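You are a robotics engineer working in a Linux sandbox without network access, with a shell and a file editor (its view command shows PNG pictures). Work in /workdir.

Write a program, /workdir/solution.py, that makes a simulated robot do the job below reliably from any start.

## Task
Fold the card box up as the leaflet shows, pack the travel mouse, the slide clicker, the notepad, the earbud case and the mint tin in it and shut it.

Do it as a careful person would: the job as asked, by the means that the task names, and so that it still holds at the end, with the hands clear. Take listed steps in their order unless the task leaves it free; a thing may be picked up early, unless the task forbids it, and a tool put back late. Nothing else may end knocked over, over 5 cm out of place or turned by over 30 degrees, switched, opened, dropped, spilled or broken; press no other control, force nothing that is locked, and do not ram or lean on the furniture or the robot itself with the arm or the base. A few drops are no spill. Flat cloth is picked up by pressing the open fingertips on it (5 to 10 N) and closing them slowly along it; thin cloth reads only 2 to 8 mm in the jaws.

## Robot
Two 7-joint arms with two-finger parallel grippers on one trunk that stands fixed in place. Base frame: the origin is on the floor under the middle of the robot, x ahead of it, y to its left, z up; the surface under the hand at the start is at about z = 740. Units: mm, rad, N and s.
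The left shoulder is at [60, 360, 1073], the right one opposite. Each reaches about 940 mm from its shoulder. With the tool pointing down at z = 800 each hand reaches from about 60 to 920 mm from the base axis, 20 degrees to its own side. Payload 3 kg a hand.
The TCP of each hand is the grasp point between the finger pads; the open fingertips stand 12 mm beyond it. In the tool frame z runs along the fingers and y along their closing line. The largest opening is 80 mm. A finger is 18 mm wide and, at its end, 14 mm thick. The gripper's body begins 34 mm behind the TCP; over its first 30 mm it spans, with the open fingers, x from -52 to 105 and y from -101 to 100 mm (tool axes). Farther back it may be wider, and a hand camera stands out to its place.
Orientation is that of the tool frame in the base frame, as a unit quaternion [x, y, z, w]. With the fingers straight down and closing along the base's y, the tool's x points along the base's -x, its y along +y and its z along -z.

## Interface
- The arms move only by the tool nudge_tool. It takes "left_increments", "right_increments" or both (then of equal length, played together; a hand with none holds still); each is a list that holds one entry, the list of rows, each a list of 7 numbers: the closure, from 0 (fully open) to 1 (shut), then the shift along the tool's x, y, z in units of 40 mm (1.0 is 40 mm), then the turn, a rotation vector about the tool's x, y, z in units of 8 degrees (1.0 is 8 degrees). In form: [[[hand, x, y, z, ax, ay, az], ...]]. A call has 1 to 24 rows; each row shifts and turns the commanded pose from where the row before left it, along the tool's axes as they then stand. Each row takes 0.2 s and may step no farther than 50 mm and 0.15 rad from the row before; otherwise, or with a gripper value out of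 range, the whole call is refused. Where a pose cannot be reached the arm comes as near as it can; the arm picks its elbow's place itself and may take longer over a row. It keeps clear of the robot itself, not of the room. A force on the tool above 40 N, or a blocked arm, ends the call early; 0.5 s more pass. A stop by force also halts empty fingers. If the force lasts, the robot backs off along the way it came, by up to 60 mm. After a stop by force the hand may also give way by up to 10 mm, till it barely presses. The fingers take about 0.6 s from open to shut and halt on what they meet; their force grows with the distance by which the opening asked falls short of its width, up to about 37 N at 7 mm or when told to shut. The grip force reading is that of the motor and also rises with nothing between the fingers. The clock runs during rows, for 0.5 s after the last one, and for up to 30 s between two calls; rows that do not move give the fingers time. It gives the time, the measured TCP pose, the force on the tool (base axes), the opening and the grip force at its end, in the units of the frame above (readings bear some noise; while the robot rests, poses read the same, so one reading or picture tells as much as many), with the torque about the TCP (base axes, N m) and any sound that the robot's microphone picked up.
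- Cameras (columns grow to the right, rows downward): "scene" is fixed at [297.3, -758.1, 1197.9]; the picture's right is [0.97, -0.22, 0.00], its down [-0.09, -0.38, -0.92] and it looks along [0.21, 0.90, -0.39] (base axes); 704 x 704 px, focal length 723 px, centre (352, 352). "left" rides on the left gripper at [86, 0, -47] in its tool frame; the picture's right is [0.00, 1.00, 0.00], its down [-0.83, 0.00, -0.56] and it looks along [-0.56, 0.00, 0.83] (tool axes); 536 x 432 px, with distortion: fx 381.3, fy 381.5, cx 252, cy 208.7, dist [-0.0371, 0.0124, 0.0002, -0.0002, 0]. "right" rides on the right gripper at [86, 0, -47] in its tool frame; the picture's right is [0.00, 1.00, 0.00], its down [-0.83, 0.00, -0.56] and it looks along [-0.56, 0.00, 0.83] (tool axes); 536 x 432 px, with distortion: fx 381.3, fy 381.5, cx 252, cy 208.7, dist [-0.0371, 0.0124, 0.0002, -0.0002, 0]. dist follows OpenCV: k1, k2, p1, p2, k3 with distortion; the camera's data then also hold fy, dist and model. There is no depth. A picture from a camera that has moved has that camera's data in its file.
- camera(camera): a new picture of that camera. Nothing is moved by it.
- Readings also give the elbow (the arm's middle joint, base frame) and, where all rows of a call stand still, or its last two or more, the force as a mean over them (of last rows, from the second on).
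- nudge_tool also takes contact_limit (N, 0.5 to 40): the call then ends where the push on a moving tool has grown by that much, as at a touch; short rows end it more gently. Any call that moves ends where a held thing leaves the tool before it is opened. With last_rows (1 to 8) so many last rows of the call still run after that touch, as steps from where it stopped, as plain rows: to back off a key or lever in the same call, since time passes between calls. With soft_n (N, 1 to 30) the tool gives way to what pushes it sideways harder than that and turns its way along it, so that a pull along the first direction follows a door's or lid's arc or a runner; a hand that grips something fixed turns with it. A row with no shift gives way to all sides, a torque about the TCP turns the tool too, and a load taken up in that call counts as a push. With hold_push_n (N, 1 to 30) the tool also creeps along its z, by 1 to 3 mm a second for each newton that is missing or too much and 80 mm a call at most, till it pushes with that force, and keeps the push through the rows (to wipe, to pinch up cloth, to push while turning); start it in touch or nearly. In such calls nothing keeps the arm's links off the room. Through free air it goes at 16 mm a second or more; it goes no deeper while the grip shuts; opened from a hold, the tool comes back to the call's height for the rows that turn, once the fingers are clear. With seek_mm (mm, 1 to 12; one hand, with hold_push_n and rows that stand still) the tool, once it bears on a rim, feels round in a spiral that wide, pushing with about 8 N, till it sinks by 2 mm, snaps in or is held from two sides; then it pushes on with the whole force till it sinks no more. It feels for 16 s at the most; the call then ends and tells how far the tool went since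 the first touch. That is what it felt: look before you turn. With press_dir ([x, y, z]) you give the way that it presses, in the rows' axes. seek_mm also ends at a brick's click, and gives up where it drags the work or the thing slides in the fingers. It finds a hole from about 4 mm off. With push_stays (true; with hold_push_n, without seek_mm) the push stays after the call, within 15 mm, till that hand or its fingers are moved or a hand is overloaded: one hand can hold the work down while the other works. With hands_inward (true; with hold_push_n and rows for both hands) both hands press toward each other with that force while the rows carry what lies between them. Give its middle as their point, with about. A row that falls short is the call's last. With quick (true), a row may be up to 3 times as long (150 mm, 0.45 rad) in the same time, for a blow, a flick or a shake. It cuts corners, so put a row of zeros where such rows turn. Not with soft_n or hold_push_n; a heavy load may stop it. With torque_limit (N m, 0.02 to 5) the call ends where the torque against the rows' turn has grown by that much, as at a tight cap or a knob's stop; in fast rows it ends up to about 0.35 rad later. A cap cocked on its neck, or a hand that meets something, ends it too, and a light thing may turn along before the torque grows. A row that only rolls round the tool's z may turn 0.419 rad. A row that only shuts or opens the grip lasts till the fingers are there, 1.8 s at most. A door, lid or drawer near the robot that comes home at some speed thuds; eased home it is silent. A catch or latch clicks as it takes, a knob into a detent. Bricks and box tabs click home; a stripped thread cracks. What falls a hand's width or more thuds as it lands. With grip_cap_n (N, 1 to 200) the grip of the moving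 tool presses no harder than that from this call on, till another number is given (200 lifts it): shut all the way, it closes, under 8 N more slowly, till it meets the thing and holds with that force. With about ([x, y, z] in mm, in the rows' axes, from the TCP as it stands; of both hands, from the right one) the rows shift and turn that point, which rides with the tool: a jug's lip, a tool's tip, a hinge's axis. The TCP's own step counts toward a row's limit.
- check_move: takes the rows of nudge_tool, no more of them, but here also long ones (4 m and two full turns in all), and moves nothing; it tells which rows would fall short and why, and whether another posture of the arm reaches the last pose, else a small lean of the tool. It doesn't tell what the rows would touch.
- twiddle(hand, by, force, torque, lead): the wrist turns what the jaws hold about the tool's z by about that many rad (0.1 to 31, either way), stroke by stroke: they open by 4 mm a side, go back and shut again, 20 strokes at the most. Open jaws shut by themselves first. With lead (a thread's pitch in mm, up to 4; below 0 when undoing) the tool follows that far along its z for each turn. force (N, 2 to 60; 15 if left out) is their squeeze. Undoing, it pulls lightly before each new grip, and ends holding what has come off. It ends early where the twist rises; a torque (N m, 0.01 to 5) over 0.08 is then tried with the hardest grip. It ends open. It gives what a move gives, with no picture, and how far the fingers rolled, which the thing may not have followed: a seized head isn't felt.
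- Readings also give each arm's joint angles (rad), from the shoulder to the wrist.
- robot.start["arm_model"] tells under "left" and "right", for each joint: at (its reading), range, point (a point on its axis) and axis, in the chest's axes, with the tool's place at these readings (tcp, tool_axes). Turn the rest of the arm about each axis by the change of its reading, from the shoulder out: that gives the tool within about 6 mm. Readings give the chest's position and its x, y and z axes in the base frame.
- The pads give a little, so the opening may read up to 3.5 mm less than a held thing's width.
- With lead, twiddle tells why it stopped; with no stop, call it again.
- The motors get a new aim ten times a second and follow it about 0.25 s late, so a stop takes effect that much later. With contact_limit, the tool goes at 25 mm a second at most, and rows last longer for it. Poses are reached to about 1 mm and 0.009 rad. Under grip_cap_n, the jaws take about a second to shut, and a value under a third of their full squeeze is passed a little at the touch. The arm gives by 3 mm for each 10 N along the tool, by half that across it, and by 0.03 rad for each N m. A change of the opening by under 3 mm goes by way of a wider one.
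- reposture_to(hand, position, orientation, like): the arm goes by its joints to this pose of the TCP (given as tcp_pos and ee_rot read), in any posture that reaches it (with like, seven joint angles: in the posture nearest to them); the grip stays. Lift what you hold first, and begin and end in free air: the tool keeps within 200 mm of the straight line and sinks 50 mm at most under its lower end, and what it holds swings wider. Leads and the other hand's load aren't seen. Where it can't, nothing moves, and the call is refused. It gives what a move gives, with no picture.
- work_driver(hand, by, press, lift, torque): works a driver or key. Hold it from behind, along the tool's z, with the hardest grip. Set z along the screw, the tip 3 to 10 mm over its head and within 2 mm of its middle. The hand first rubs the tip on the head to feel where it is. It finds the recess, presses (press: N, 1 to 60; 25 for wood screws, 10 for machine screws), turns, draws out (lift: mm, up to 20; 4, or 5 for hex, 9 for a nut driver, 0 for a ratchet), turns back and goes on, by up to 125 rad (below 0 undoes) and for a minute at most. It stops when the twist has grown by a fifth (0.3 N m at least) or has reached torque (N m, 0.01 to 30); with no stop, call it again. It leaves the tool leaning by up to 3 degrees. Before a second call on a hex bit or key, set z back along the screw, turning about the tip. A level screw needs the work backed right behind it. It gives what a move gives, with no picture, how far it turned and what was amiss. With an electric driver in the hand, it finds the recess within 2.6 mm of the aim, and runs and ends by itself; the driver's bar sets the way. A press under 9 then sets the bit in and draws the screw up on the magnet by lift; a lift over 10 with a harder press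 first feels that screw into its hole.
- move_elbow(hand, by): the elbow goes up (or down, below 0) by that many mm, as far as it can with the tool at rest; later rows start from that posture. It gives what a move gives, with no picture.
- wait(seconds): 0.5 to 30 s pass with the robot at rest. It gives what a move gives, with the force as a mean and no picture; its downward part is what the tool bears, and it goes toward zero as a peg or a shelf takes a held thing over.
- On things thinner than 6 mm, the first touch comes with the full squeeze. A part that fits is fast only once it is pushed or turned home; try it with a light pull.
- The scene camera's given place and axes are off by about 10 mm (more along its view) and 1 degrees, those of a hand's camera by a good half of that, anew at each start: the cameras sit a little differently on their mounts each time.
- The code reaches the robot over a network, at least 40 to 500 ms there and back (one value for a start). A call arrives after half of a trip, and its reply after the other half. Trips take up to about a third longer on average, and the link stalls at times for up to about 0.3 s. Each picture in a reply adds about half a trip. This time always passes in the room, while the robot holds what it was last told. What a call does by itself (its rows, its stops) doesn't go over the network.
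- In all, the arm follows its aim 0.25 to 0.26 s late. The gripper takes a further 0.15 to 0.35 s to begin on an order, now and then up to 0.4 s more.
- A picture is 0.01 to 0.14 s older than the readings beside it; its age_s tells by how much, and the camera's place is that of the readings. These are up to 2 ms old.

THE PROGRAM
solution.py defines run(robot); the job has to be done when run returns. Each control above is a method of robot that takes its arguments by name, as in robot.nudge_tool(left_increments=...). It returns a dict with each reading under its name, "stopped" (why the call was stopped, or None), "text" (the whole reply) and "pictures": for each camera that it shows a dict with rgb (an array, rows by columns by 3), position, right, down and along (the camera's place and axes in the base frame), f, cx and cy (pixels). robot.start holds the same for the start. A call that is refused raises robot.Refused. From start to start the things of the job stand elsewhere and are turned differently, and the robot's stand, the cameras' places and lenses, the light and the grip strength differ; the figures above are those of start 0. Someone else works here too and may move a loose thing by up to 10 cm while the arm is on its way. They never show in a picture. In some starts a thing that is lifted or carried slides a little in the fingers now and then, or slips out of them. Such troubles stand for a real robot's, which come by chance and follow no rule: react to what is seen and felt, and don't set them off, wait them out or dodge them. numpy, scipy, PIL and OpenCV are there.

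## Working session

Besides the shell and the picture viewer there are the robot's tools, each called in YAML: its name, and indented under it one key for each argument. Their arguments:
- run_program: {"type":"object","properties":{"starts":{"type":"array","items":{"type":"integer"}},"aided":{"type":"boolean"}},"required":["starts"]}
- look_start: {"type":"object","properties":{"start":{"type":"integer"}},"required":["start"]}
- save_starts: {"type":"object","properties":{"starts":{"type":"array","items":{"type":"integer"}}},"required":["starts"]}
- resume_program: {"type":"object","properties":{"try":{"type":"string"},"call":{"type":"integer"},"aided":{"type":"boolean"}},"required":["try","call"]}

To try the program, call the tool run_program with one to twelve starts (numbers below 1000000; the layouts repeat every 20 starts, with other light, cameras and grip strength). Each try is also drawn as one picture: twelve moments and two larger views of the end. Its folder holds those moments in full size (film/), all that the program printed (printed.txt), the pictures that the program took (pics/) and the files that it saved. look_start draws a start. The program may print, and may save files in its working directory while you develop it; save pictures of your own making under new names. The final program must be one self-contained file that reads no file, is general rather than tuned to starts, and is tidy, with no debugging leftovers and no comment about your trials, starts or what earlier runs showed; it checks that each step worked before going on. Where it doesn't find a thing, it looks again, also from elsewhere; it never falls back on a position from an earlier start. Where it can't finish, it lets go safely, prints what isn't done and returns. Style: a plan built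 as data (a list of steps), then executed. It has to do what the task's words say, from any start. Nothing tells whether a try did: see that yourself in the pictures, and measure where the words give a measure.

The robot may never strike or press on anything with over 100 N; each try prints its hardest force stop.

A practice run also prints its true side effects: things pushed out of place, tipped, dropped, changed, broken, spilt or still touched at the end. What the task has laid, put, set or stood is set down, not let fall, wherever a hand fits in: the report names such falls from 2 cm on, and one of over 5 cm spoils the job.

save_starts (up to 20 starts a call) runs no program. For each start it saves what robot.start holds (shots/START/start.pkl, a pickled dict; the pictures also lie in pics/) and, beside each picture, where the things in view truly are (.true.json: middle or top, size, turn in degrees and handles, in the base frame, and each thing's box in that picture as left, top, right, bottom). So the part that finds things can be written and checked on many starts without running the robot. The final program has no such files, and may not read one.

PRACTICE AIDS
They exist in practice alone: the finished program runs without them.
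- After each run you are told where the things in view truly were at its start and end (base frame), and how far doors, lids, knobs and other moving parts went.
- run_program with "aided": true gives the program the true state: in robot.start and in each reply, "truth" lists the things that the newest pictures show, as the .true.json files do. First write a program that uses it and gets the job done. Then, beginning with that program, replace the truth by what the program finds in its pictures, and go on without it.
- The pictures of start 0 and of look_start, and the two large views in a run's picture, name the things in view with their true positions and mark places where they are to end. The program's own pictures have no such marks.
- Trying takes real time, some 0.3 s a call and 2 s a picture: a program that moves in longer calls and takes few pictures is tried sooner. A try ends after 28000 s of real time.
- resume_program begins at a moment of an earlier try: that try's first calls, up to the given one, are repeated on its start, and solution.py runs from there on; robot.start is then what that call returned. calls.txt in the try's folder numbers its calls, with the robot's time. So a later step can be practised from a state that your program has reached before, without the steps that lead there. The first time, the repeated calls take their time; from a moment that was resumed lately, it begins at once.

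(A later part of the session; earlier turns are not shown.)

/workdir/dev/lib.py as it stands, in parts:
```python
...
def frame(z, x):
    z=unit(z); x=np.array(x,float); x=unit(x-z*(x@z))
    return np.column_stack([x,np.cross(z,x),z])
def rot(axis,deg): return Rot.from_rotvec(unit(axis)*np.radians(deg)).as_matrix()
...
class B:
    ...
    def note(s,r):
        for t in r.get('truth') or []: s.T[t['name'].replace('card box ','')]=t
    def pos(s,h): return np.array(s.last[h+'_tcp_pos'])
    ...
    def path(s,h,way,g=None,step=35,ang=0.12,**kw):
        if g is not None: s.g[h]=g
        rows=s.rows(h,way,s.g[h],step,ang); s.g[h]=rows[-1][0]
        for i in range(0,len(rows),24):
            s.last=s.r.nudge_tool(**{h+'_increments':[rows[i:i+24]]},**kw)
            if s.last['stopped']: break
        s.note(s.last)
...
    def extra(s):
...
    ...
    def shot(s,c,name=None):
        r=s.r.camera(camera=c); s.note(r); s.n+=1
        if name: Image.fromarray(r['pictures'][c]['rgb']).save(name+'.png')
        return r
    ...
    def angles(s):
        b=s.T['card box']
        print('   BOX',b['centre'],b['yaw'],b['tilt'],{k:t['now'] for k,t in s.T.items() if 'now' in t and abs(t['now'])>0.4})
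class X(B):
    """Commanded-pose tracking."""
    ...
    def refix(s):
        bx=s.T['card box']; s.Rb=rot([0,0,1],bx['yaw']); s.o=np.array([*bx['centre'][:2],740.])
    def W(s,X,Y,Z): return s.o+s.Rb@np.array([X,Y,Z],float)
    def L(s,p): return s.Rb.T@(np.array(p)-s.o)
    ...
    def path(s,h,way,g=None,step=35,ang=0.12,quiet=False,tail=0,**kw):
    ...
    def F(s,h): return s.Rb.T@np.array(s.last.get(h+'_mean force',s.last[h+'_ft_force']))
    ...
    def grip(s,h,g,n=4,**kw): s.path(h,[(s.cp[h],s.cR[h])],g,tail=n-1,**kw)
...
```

```bash
cd /workdir && ls && ls dev runs && cat dev/lib.py && cat dev/e.py && cat dev/util.py
```

```text
dev
pics
runs
shots
solution.py
start0
dev:
e.py
lib.py
util.py

runs:
002_start0
003_start0
004_start5
005_start10
006_start10
007_start10
008_start10
009_start10
010_start10
011_start10
012_start10
013_start10
014_start10
import numpy as np, json, pickle
from scipy.spatial.transform import Rotation as Rot
from PIL import Image
np.set_printoptions(precision=1,suppress=True,linewidth=200)
HANDS=('left','right')
def R_of(q): return Rot.from_quat(q).as_matrix()
def unit(v):
    v=np.array(v,float); return v/np.linalg.norm(v)
def frame(z, x):
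    z=unit(z); x=np.array(x,float); x=unit(x-z*(x@z))
    return np.column_stack([x,np.cross(z,x),z])
def rot(axis,deg): return Rot.from_rotvec(unit(axis)*np.radians(deg)).as_matrix()
CAM_T=np.column_stack([[0,1,0],[-0.8269,0,-0.5625],[-0.5625,0,0.8269]])
class B:
    def __init__(s, robot):
        s.r=robot; s.last=robot.start; s.T={}
        s.g={h:(0 if robot.start[h+'_finger_gap']>78 else 1-robot.start[h+'_finger_gap']/80) for h in HANDS}
        s.cp={h:s.pos(h) for h in HANDS}; s.cR={h:s.ori(h) for h in HANDS}
        s.note(robot.start); s.n=0
    def note(s,r):
        for t in r.get('truth') or []: s.T[t['name'].replace('card box ','')]=t
    def pos(s,h): return np.array(s.last[h+'_tcp_pos'])
    def ori(s,h): return R_of(s.last[h+'_ee_rot'])
    def rows(s,h,way,g,step=35,ang=0.12):
        p0,R0=s.pos(h),s.ori(h); rows=[]
        for w in way:
            p,R=np.array(w[0],float),w[1]; gg=w[2] if len(w)>2 else g
            rv=Rot.from_matrix(R0.T@R).as_rotvec()
            n=int(max(1,np.ceil(np.linalg.norm(p-p0)/step),np.ceil(np.linalg.norm(rv)/ang)))
            Rc=R0
            for i in range(n):
                d=Rc.T@((p-p0)/n)
                rows.append([float(v) for v in [gg,*(d/40),*(rv/n/np.radians(8))]])
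                Rc=Rc@Rot.from_rotvec(rv/n).as_matrix()
            p0,R0=p,R
        return rows
    def path(s,h,way,g=None,step=35,ang=0.12,**kw):
        if g is not None: s.g[h]=g
        rows=s.rows(h,way,s.g[h],step,ang); s.g[h]=rows[-1][0]
        for i in range(0,len(rows),24):
            s.last=s.r.nudge_tool(**{h+'_increments':[rows[i:i+24]]},**kw)
            if s.last['stopped']: break
        s.note(s.last)
        print(h,'err',s.pos(h)-way[-1][0],'%.1fdeg'%np.degrees(Rot.from_matrix(s.ori(h).T@way[-1][1]).magnitude()),'F',s.last[h+'_ft_force'],'gap',s.last[h+'_finger_gap'],(s.last['stopped'] or '')[:70], s.extra())
    def extra(s):
        return ' | '.join(l for l in s.last['text'].split('\n') if not l.startswith(('t:','left_','right_','chest','stopped in')) and 'joints allow' not in l)[:160]
    def move(s,h,p,R=None,g=None,**kw): s.path(h,[(np.array(p,float),s.ori(h) if R is None else R)],g,**kw)
    def shot(s,c,name=None):
        r=s.r.camera(camera=c); s.note(r); s.n+=1
        if name: Image.fromarray(r['pictures'][c]['rgb']).save(name+'.png')
        return r
    def look(s,h,target,along,dist,up):
        along=unit(along); down=-np.array(up,float); down=unit(down-along*(down@along))
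        C=np.column_stack([np.cross(down,along),down,along])
        R=Rot.from_matrix(C@np.linalg.inv(CAM_T)).as_matrix()
        s.move(h,np.array(target)-along*dist-R@np.array([86,0,-47]),R)
    def angles(s):
        b=s.T['card box']
        print('   BOX',b['centre'],b['yaw'],b['tilt'],{k:t['now'] for k,t in s.T.items() if 'now' in t and abs(t['now'])>0.4})
class X(B):
    """Commanded-pose tracking."""
    def __init__(s,robot):
        B.__init__(s,robot)
        if 'card box' not in s.T: s.shot('scene')
        s.refix()
    def refix(s):
        bx=s.T['card box']; s.Rb=rot([0,0,1],bx['yaw']); s.o=np.array([*bx['centre'][:2],740.])
    def W(s,X,Y,Z): return s.o+s.Rb@np.array([X,Y,Z],float)
    def L(s,p): return s.Rb.T@(np.array(p)-s.o)
    def rows(s,h,way,g,step=35,ang=0.12):
        p0,R0=s.cp[h],s.cR[h]; rows=[]
        for w in way:
            p,R=np.array(w[0],float),w[1]; gg=w[2] if len(w)>2 else g
            rv=Rot.from_matrix(R0.T@R).as_rotvec()
            n=int(max(1,np.ceil(np.linalg.norm(p-p0)/step),np.ceil(np.linalg.norm(rv)/ang)))
            Rc=R0
            for i in range(n):
                rows.append([float(v) for v in [gg,*(Rc.T@((p-p0)/n)/40),*(rv/n/np.radians(8))]])
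                Rc=Rc@Rot.from_rotvec(rv/n).as_matrix()
            p0,R0=p,R
        return rows
    def path(s,h,way,g=None,step=35,ang=0.12,quiet=False,tail=0,**kw):
        if g is not None: s.g[h]=g
        rows=s.rows(h,way,s.g[h],step,ang); s.g[h]=rows[-1][0]
        rows+=[[s.g[h],0,0,0,0,0,0]]*tail
        for i in range(0,len(rows),24):
            s.last=s.r.nudge_tool(**{h+'_increments':[rows[i:i+24]]},**kw)
            if s.last['stopped']: break
        s.note(s.last); s.cp[h],s.cR[h]=np.array(way[-1][0],float),way[-1][1]
        err=s.pos(h)-s.cp[h]
        if s.last['stopped'] or 'out of reach' in s.last['text'] or 'hold_push_n' in kw: s.cp[h],s.cR[h]=s.pos(h),s.ori(h)
        if not quiet or s.last['stopped'] or s.extra(): print(h,'at',s.L(s.pos(h)),'err',s.Rb.T@err,'F',s.F(h),'gap',s.last[h+'_finger_gap'],(s.last['stopped'] or '')[:60], s.extra())
    def F(s,h): return s.Rb.T@np.array(s.last.get(h+'_mean force',s.last[h+'_ft_force']))
    def move(s,h,p,R=None,g=None,**kw): s.path(h,[(np.array(p,float),s.cR[h] if R is None else R)],g,**kw)
    def grip(s,h,g,n=4,**kw): s.path(h,[(s.cp[h],s.cR[h])],g,tail=n-1,**kw)
def lift(b,h,name,hinge,out,cam,length,d,phis,pen=11,cap=18,phi0=0,each=False,tail=1):
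    """hinge: (X,Y) box frame; out: outward 2-vector; cam: 2-vector, side of the camera."""
    out=np.array([*out,0.]); up=np.array([0,0,1.]); H=np.array([*hinge,0.]); ax=np.cross(out,up)
    Rt=lambda th: b.Rb@rot(ax,th)@frame([0,0,-1],[*cam,0])
    Wd=lambda r,z: b.W(*(H+out*r+up*z))
    def st(tag):
        R=b.ori(h); g=b.last[h+'_finger_gap']; y=R[:,1]*np.sign(R[:,1]@b.Rb@out)
        tip=b.L(b.pos(h)+12*R[:,2]+y*g/2)-H
        s=b.T[name]; ph=np.radians(s['now']); pv=b.L(s['pivot'])-H
        print('  ',tag,'phi',s['now'],'th %.1f'%np.degrees(np.arcsin(y[2])),'gap',g,'grip',b.last[h+'_grip_force'],'F',b.F(h),'tip',np.array([tip@out,tip[2]]),'edge',np.array([pv@out+length*np.cos(ph),1.5+length*np.sin(ph)]),b.last['stopped'] or '')
    e0=length*np.cos(np.radians(phi0)); g0=e0+d; mid=(e0-d)/2; go=min(80,g0+8); c=1-go/80
    th0=-0.4
    if b.pos(h)[2]>790: b.move(h,Wd(mid,80),Rt(th0),g=c,quiet=True); b.shot(h)
    b.path(h,[(Wd(mid,25),Rt(th0)),(Wd(mid,18),Rt(th0))],g=c,quiet=True,grip_cap_n=200)
    b.move(h,Wd(mid,14.7-pen),step=2,quiet=True); st('down')
    b.grip(h,1,4,grip_cap_n=cap,quiet=True); st('shut')
    g0=b.last[h+'_finger_gap']; d=g0-e0; way=[]
    P=mid-g0/2-13
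    for ph in phis:
        r=np.radians(ph); ex=length*np.cos(r)+d+13; ez=length*(np.sin(r)-np.sin(np.radians(phi0)))-3
        th=np.arctan2(ez,ex); g=np.hypot(ex,ez)-13; a=g/2+13
        way.append((Wd(P+a*np.cos(th)-12*np.sin(th),3+a*np.sin(th)+12*np.cos(th)-pen),Rt(np.degrees(th))))
        if each:
            b.path(h,way[-1:],quiet=True); st('to %d want gap %.1f'%(ph,g))
    if not each: b.path(h,way,quiet=True); st('to %d want gap %.1f'%(ph,g))
    g=b.last[h+'_finger_gap']
    b.move(h,b.cp[h]+[0,0,pen+3],g=1-min(80,g+14)/80,tail=3,quiet=True,grip_cap_n=200); st('free')
    return b.T[name]['now']
def ppose(b,hinge,out,cam,P,th,g,pen):
    out=np.array([*out,0.]); up=np.array([0,0,1.]); H=np.array([*hinge,0.]); ax=np.cross(out,up)
    t=np.radians(th); a=g/2+12
    return [b.W(*(H+out*(P+a*np.cos(t)-12*np.sin(t))+up*(3+a*np.sin(t)+12*np.cos(t)-pen))), b.Rb@rot(ax,th)@frame([0,0,-1],[*cam,0]), 1-g/80]
def crease(b,h,name,hinge,out,cam,P,keys,pen=6,verbose=True):
    A=(hinge,out,cam); o3=np.array([*out,0.])
    def st(tag=''):
        R=b.ori(h); g=b.last[h+'_finger_gap']; y=R[:,1]*np.sign(R[:,1]@b.Rb@o3)
        s=b.T[name]; pv=b.L(s['pivot'])
        tip=b.L(b.pos(h)+12*R[:,2]+y*g/2); tin=b.L(b.pos(h)+12*R[:,2]-y*g/2)
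        print('  ',name,tag,'phi',s['now'],'gap',g,'grip',b.last[h+'_grip_force'],'F',b.F(h),'outer',np.array([(tip-pv)@o3,tip[2]]),'inner',np.array([(tin-pv)@o3,tin[2]]),b.last['stopped'] or '')
    g0,th0=keys[0]
    b.path(h,[ppose(b,*A,P,th0,g0,-60)],quiet=True,grip_cap_n=200)
    b.path(h,[ppose(b,*A,P,th0,g0,-3)],quiet=True)
    b.path(h,[ppose(b,*A,P,th0,g0,pen)],step=2.5,quiet=True); st('down')
    for g,t in keys[1:]:
        b.path(h,[ppose(b,*A,P,t,g,pen)],quiet=True,tail=1,step=3,ang=0.04)
        if verbose or b.last['stopped']: st('g%d'%g)
        if b.last['stopped']: raise SystemExit
    st('bent')
    g1,th1=keys[-1]
    for g in np.linspace(g1,62,4)[1:]:
        b.path(h,[ppose(b,*A,P,th1,g,pen-2.5)],quiet=True,tail=1,step=4)
    st('open')
    b.move(h,b.cp[h]+[0,0,60],quiet=True); st('up')
def run(robot):
    b=X(robot); W=b.W; h='right'
    b.shot(h); b.refix(); b.angles()
    A=('left side',(-96.5,0),(-1,0),(0,-1))
    crease(b,h,*A,-46,[(80,1),(62,4),(52,12),(43,22),(34,28),(25,29)])
    b.refix()
    crease(b,h,*A,-56,[(72,14),(60,22),(50,27),(40,29),(30,29),(22,28)])
    b.refix(); b.shot('scene'); b.angles()
    crease(b,h,*A,-66,[(72,20),(60,26),(50,27),(40,26),(30,21),(22,14)])
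    robot.wait(seconds=10); b.shot(h); b.angles()
import numpy as np, json, cv2
from PIL import Image
def load(path):
    c=json.load(open(path+'.json')); c={k:(np.array(v) if isinstance(v,list) else v) for k,v in c.items()}
    c['rgb']=np.array(Image.open(path+'.png').convert('RGB')); return c
def project(c,P):
    d=np.asarray(P,float)-c['position']
    z=d@c['along']; x=d@c['right']/z; y=d@c['down']/z
    if 'dist' in c:
        k1,k2,p1,p2,k3=c['dist']; r2=x*x+y*y; g=1+k1*r2+k2*r2*r2+k3*r2**3
        x,y=x*g+2*p1*x*y+p2*(r2+2*x*x), y*g+p1*(r2+2*y*y)+2*p2*x*y
    return np.stack([c['cx']+c['f']*x,c['cy']+c.get('fy',c['f'])*y],-1)
def rectify(c,o,yaw,xr,yr,z,s=3):
    a=np.radians(yaw); X,Y=np.meshgrid(np.arange(xr[0],xr[1],1/s),np.arange(yr[0],yr[1],1/s),indexing='ij')
    P=np.stack([o[0]+X*np.cos(a)-Y*np.sin(a),o[1]+X*np.sin(a)+Y*np.cos(a),np.full_like(X,z)],-1)
    uv=project(c,P).astype(np.float32)
    return cv2.remap(c['rgb'],uv[...,0],uv[...,1],cv2.INTER_CUBIC)
```

View /workdir/pics/leaf.png

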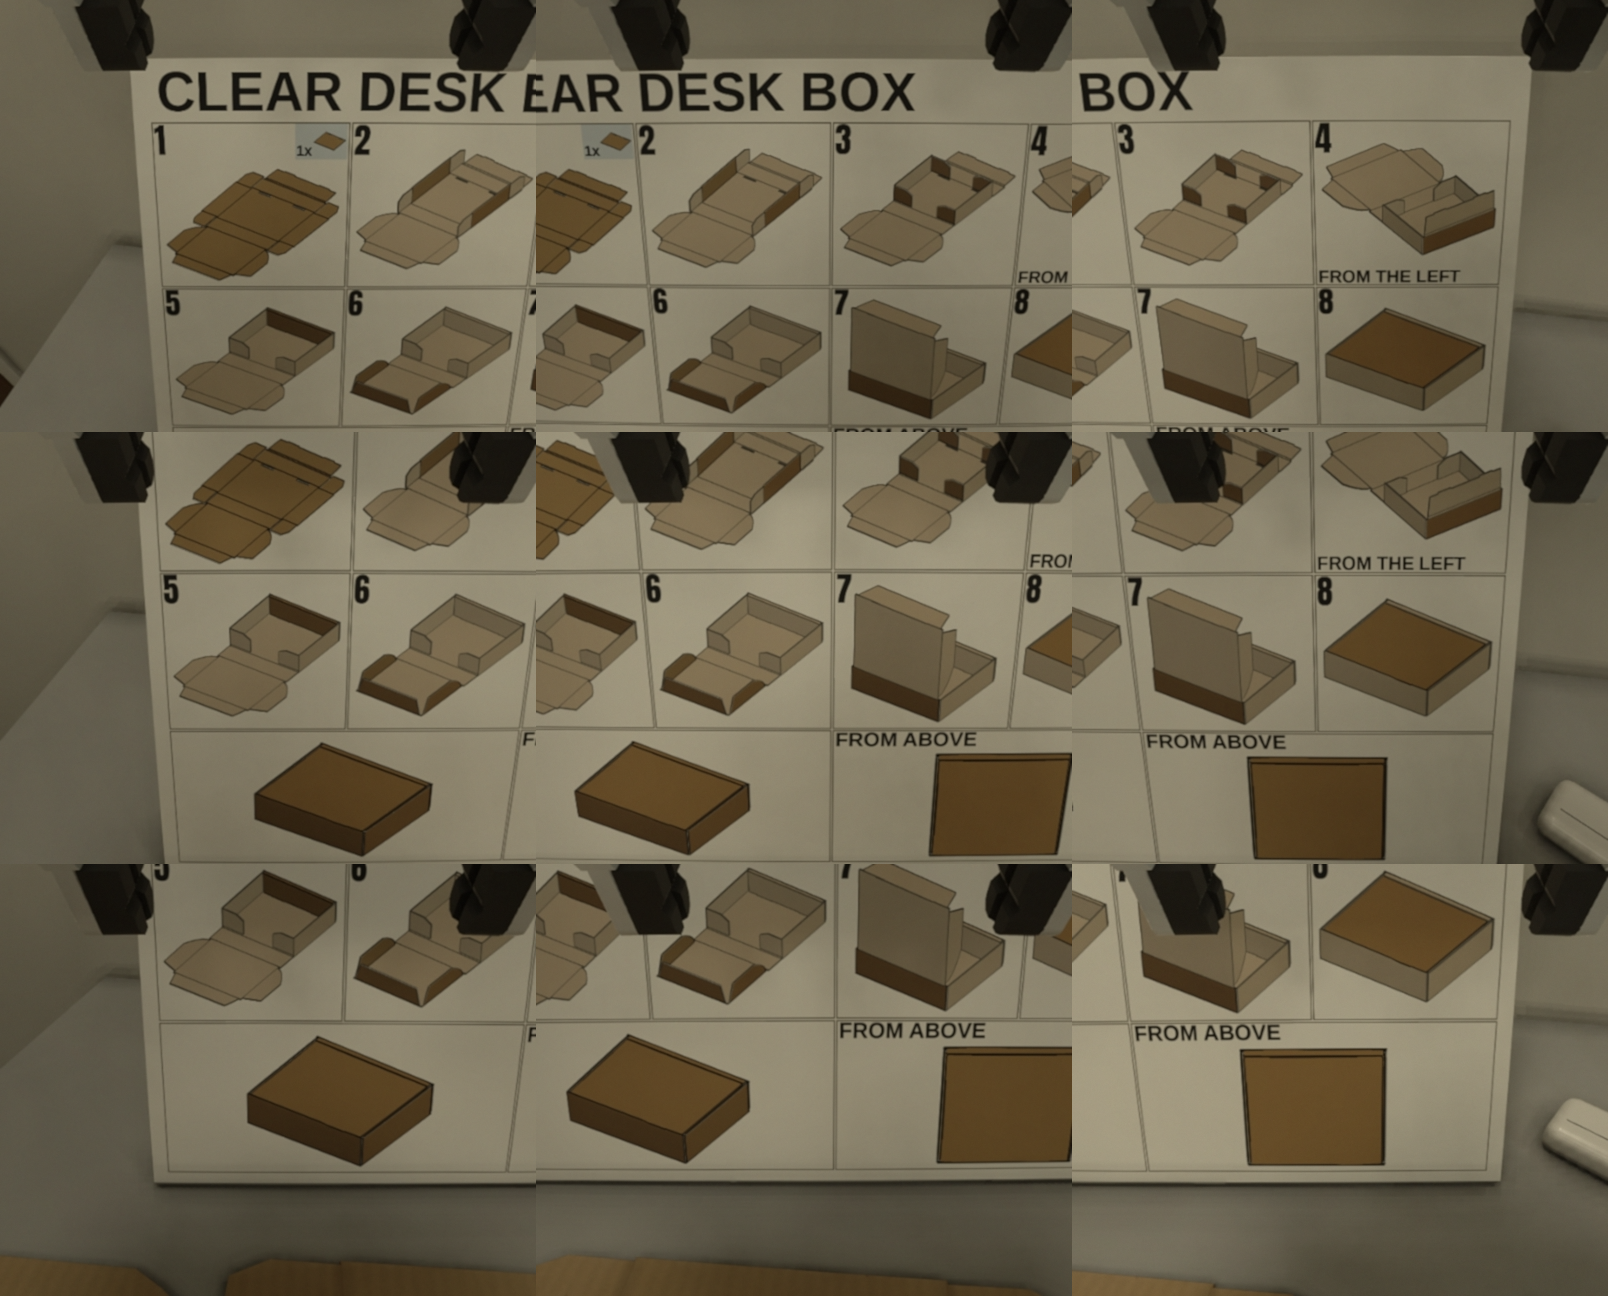

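View /workdir/pics/rect.png

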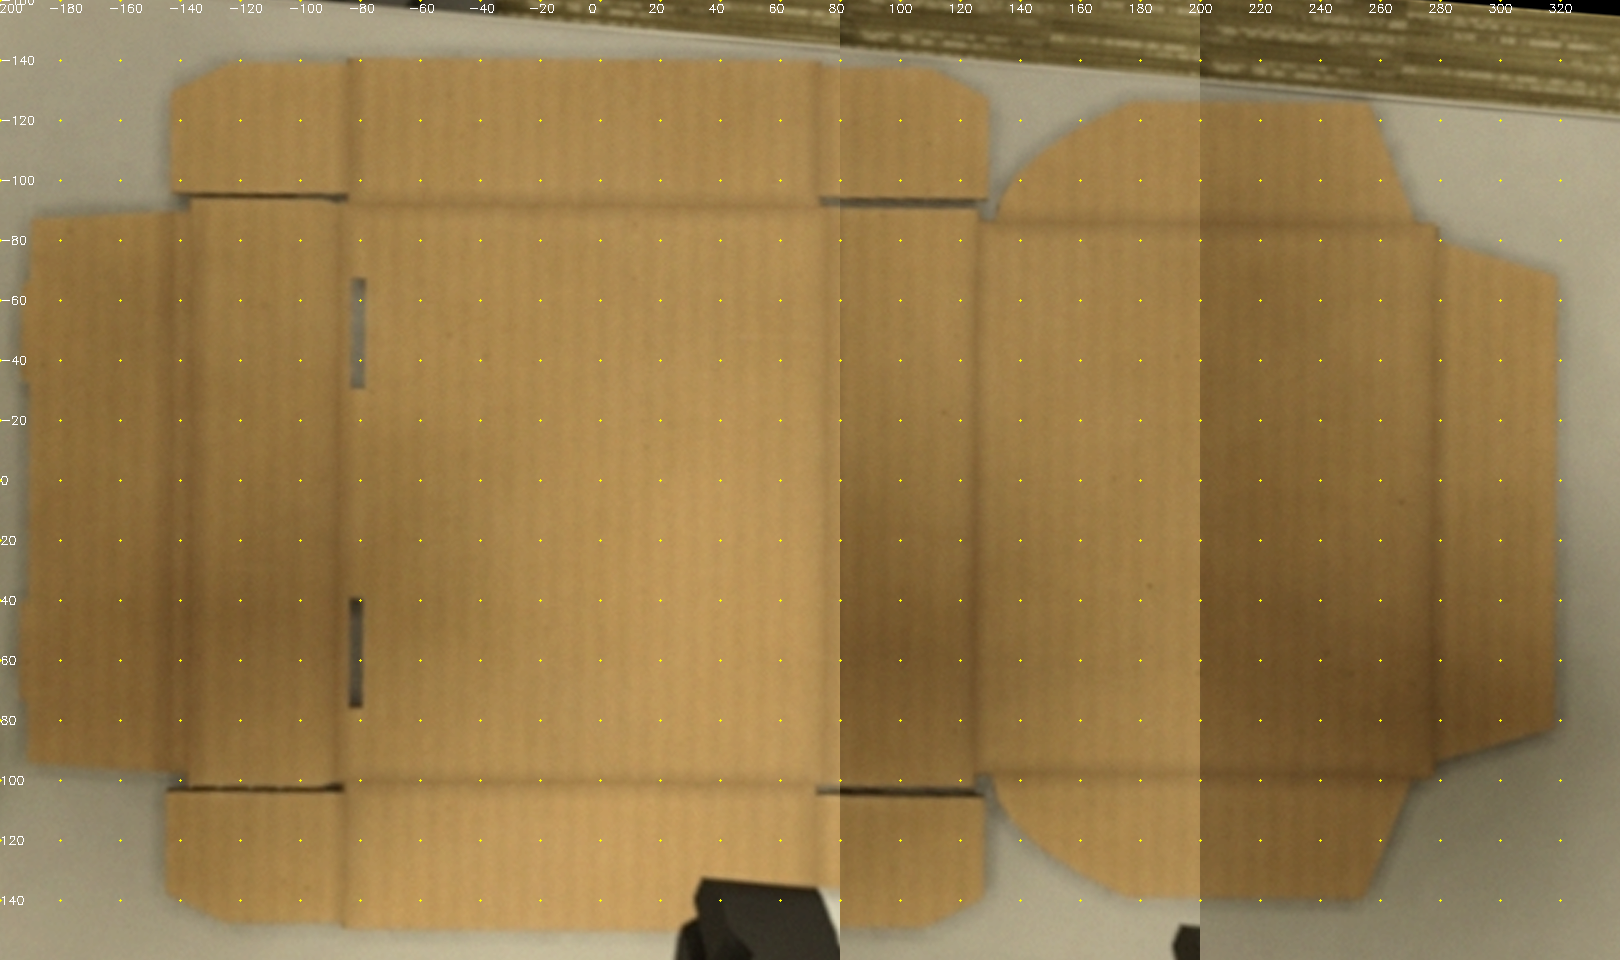

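View /workdir/start0/pics/000_scene.png

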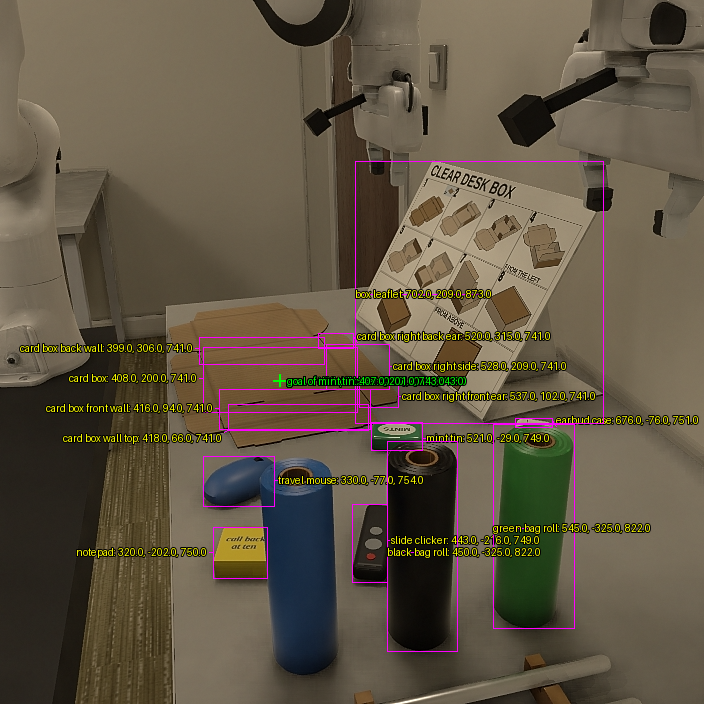

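```bash
cd /workdir && cat > dev/e.py <<'EOF'
def hp(b,hinge,out,cam,r,phi,tau,pen=0,off=0):
    out=np.array([*out,0.]); up=np.array([0,0,1.]); H=np.array([*hinge,1.5]); ax=np.cross(out,up)
    f=np.radians(phi); t=np.radians(tau)
    p=H+r*(out*np.cos(f)+up*np.sin(f))-up*pen+off*(out*np.cos(t)+up*np.sin(t))
    return (b.W(*p), b.Rb@rot(ax,tau)@frame([0,0,-1],[*cam,0]))
def run(robot):
    b=X(robot); W=b.W; h='right'; name='left side'
    b.shot(h); b.refix(); b.angles()
    A=((-96.5,0),(-1,0),(0,-1))
    def st(tag):
        s=b.T[name]; pv=b.L(s['pivot']); p=b.L(b.pos(h))-pv
        print(tag,'phi',s['now'],'gap',b.last[h+'_finger_gap'],'grip',b.last[h+'_grip_force'],'F',b.F(h),'M %.2f'%(b.Rb.T@b.last[h+'_wrist_torque'])[1],'piv',pv[[0,2]],'r %.1f'%np.hypot(p[0],p[2]),(b.last['stopped'] or '')[:40],b.extra()[:40])
        if b.last['stopped']: raise SystemExit
    def go(way,**k): b.path(h,way,quiet=True,**k)
    for top,hold in ((100,0),(115,0),(124,0),(124,15)):
        b.refix(); f0=b.T[name]['now']; t0=max(f0-90,-25)
        p,R=hp(b,*A,43,f0,t0)
        go([(p-R[:,2]*40,R),(p,R)],g=1-36/80); st('in')
        b.grip(h,1,1,quiet=True,grip_cap_n=200); st('shut')
        if f0<65: go([hp(b,*A,43,f,t0,2) for f in np.linspace(f0,65,5)[1:]],tail=1); st('65')
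        fs=np.arange(max(f0,65)+5,top,5).tolist()+[top]
        go([hp(b,*A,43,f,f-90,6) for f in fs],tail=2); st('top')
        if hold: b.last=robot.wait(seconds=hold); b.note(b.last); st('held')
        fe=top-38
        go([hp(b,*A,43,f,f-90,1) for f in np.linspace(top,fe,7)[1:]],tail=1); st('back')
        b.grip(h,1-36/80,1,quiet=True); st('open')
        go([(b.cp[h]-b.cR[h][:,2]*40,b.cR[h])]); st('SET')
    for top in (140,155):
        b.refix(); f0=b.T[name]['now']; t0=max(f0-90,-25)
        p,R=hp(b,*A,49,f0,t0)
        go([(p-R[:,2]*40,R),(p,R)],g=1-36/80)
        b.grip(h,1,1,quiet=True,grip_cap_n=200); st('shut')
        go([hp(b,*A,49,f,f-90,8) for f in np.linspace(f0,125,10)[1:]],tail=2); st('125')
        b.grip(h,1,2,quiet=True,grip_cap_n=12); st('light')
        for f in np.arange(130,top+1,5):
            go([hp(b,*A,49,f,35-(f-125)*0.3,10)],tail=1); st('f%d'%f)
        go([hp(b,*A,49,f,min(35-(f-125)*0.3,f-90),2) for f in np.linspace(top,top-45,9)[1:]],tail=1); st('back')
        b.grip(h,1-36/80,1,quiet=True,grip_cap_n=200); st('open')
        go([(b.cp[h]-b.cR[h][:,2]*40,b.cR[h])]); st('SET')
EOF
cat dev/lib.py dev/e.py > solution.py
```

```text
(no output)
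```

resume_program:
  try: "010_start10"
  call: 21
  aided: true

```text
start 10: the program ran to its end; ended at 47 s after 2 calls; force stops 1, the hardest at 40 N; side effects: none; picture: runs/015_start10/film.png
truly, at the start (base frame, mm): card box middle [549.0, 168.0, 741.0], turned 8.0 degrees; travel mouse middle [509.0, -123.0, 754.0], turned 71.0 degrees; card box inside top [548.0, 170.0, 743.0], turned 8.0 degrees; slide clicker middle [582.0, -250.0, 749.0], turned 136.0 degrees; notepad middle [680.0, -200.0, 750.0], turned -14.0 degrees; earbud case middle [647.0, -71.0, 751.0], turned 41.0 degrees; mint tin middle [770.0, -204.0, 749.0], turned 34.0 degrees; blue bag roll middle [505.0, -375.0, 822.0], turned -90.0 degrees; black bag roll middle [600.0, -375.0, 822.0], turned -90.0 degrees; green bag roll middle [695.0, -375.0, 822.0], turned -90.0 degrees; rod middle [600.0, -463.0, 760.0], turned -90.0 degrees; card box right side middle [668.0, 185.0, 741.0], turned to 0.0 degrees (shut 90.0, open 0.0); card box back wall middle [533.0, 273.0, 741.0], turned to -0.0 degrees (shut 90.0, open 0.0); card box front wall middle [564.0, 63.0, 741.0], turned to -0.0 degrees (shut 90.0, open 0.0); card box right back ear middle [653.0, 290.0, 741.0], turned to 0.0 degrees (shut 90.0, open 0.0); card box right front ear middle [684.0, 79.0, 741.0], turned to -0.0 degrees (shut 90.0, open 0.0)
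truly, at the end (base frame, mm): card box middle [556.0, 171.0, 741.0], turned 9.0 degrees; card box inside top [556.0, 172.0, 743.0], turned 9.0 degrees; notepad middle [680.0, -200.0, 750.0], turned -14.0 degrees; earbud case middle [647.0, -71.0, 751.0], turned 41.0 degrees; mint tin middle [770.0, -204.0, 749.0], turned 34.0 degrees; card box left side middle [440.0, 153.0, 754.0], turned to 30.0 degrees (shut 90.0, open 0.0); card box left front ear middle [456.0, 47.0, 754.0], turned to 0.0 degrees (shut 90.0, open 0.0); card box left back ear middle [424.0, 258.0, 754.0], turned to 0.1 degrees (shut 90.0, open 0.0); card box front wall middle [572.0, 66.0, 742.0], turned to 0.0 degrees (shut 90.0, open 0.0); card box back wall middle [541.0, 276.0, 742.0], turned to 0.0 degrees (shut 90.0, open 0.0); card box wall top middle [577.0, 38.0, 742.0], turned to 0.0 degrees (shut 90.0, open 0.0); card box inner wall middle [581.0, 11.0, 742.0], turned to -0.0 degrees (shut 90.0, open 0.0); card box left lid wing middle [415.0, 362.0, 742.0], turned to 0.0 degrees (shut 90.0, open 0.0); card box lid middle [525.0, 376.0, 742.0], turned to -0.0 degrees (shut 90.0, open 0.0); card box right side middle [676.0, 189.0, 742.0], turned to 0.1 degrees (shut 90.0, open 0.0); card box right front ear middle [692.0, 83.0, 742.0], turned to 0.1 degrees (shut 90.0, open 0.0)
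truly, parts that move: card box right side turns from 90 (shut) to 0 (open) degrees: 0 at the start, 0 to 0.1 on the way, 0.1 at the end; card box back wall turns from 90 (shut) to 0 (open) degrees: -0 at the start, -0 to 0.1 on the way, 0 at the end; card box front wall turns from 90 (shut) to 0 (open) degrees: -0 at the start, -0 to -0 on the way, 0 at the end; card box right back ear turns from 90 (shut) to 0 (open) degrees: 0 at the start, 0 to 0.3 on the way, 0.3 at the end; card box right front ear turns from 90 (shut) to 0 (open) degrees: -0 at the start, -0 to 0.1 on the way, 0.1 at the end; card box left side turns from 90 (shut) to 0 (open) degrees: 30 at the start, 30 to 30 on the way, 30 at the end; card box left front ear turns from 90 (shut) to 0 (open) degrees: 0 at the start, 0 to 0 on the way, 0 at the end; card box left back ear turns from 90 (shut) to 0 (open) degrees: 0.1 at the start, 0.1 to 0.1 on the way, 0.1 at the end
   BOX [556.0, 171.0, 741.0] 9.0 0 {'left side': 30.0}
right at [-135.1   -0.7   24.7] err [-1.3 -0.7  1.7] F [-0.6 -0.6  1.7] gap 36.1 stopped in row 11 (right hand): the force on the tool passed stops so far: 1, the hardest at 40 N
in phi 30.0 gap 36.1 grip 0.1 F [-0.6 -0.6  1.7] M 0.07 piv [-96.2   1. ] r 45.5 stopped in row 11 (right hand): the forc stops so far: 1, the hardest at 40 N
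```

```bash
cd /workdir && ls runs/015_start10 runs/015_start10/film runs/015_start10/pics; cat runs/015_start10/calls.txt | tail -5 | cut -c1-600
```

```text
runs/015_start10:
calls.txt
film
film.png
pics
printed.txt
solution.py

runs/015_start10/film:
00_42s.png
01_42s.png
02_42s.png
03_47s.png
04_47s.png
05_47s.png
06_47s.png
07_47s.png
08_47s.png
09_47s.png
10_47s.png
11_47s.png

runs/015_start10/pics:
029_right.json
029_right.png
19 40.4 s nudge_tool
20 42.2 s nudge_tool
21 43.8 s nudge_tool
22 44.0 s camera
23 47.3 s nudge_tool
```

View /workdir/runs/015_start10/film.png

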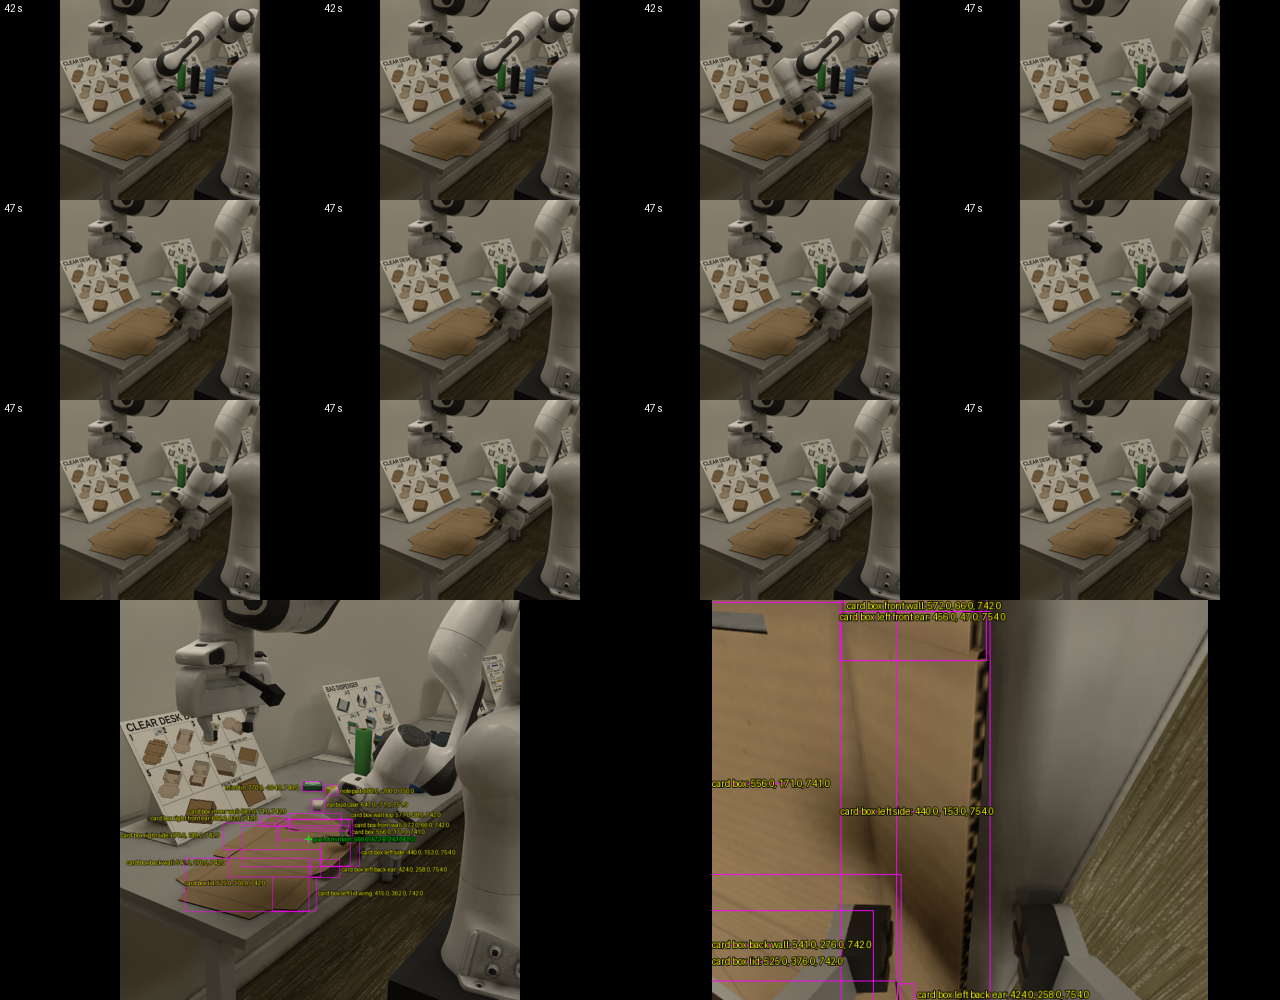

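```bash
cd /workdir && python - <<'EOF'
s=open('dev/e.py').read()
s=s.replace("""t0=max(f0-90,-25)
        p,R=hp(b,*A,43,f0,t0)
        go([(p-R[:,2]*40,R),(p,R)],g=1-36/80); st('in')
        b.grip(h,1,1,quiet=True,grip_cap_n=200); st('shut')
        if f0<65: go([hp(b,*A,43,f,t0,2) for f in np.linspace(f0,65,5)[1:]],tail=1); st('65')
        fs=np.arange(max(f0,65)+5,top,5).tolist()+[top]""","""t0=max(f0-90,-15 if f0<45 else -25)
        p,R=hp(b,*A,44 if f0<45 else 43,f0,t0)
        go([(p-R[:,2]*40,R),(p-R[:,2]*8,R)],g=1-30/80); go([(p,R)],step=4); st('in')
        b.grip(h,1,1,quiet=True,grip_cap_n=200); st('shut')
        if f0<65:
            for f in np.linspace(f0,65,4)[1:]: go([hp(b,*A,43,f,max(-25,t0-(f-f0)*.5),2)],tail=1,step=4); st('f%d'%f)
        fs=np.arange(max(f0,65)+5,top,5).tolist()+[top]""")
open('dev/e.py','w').write(s)
EOF
cat dev/lib.py dev/e.py > solution.py
```

```text
(no output)
```

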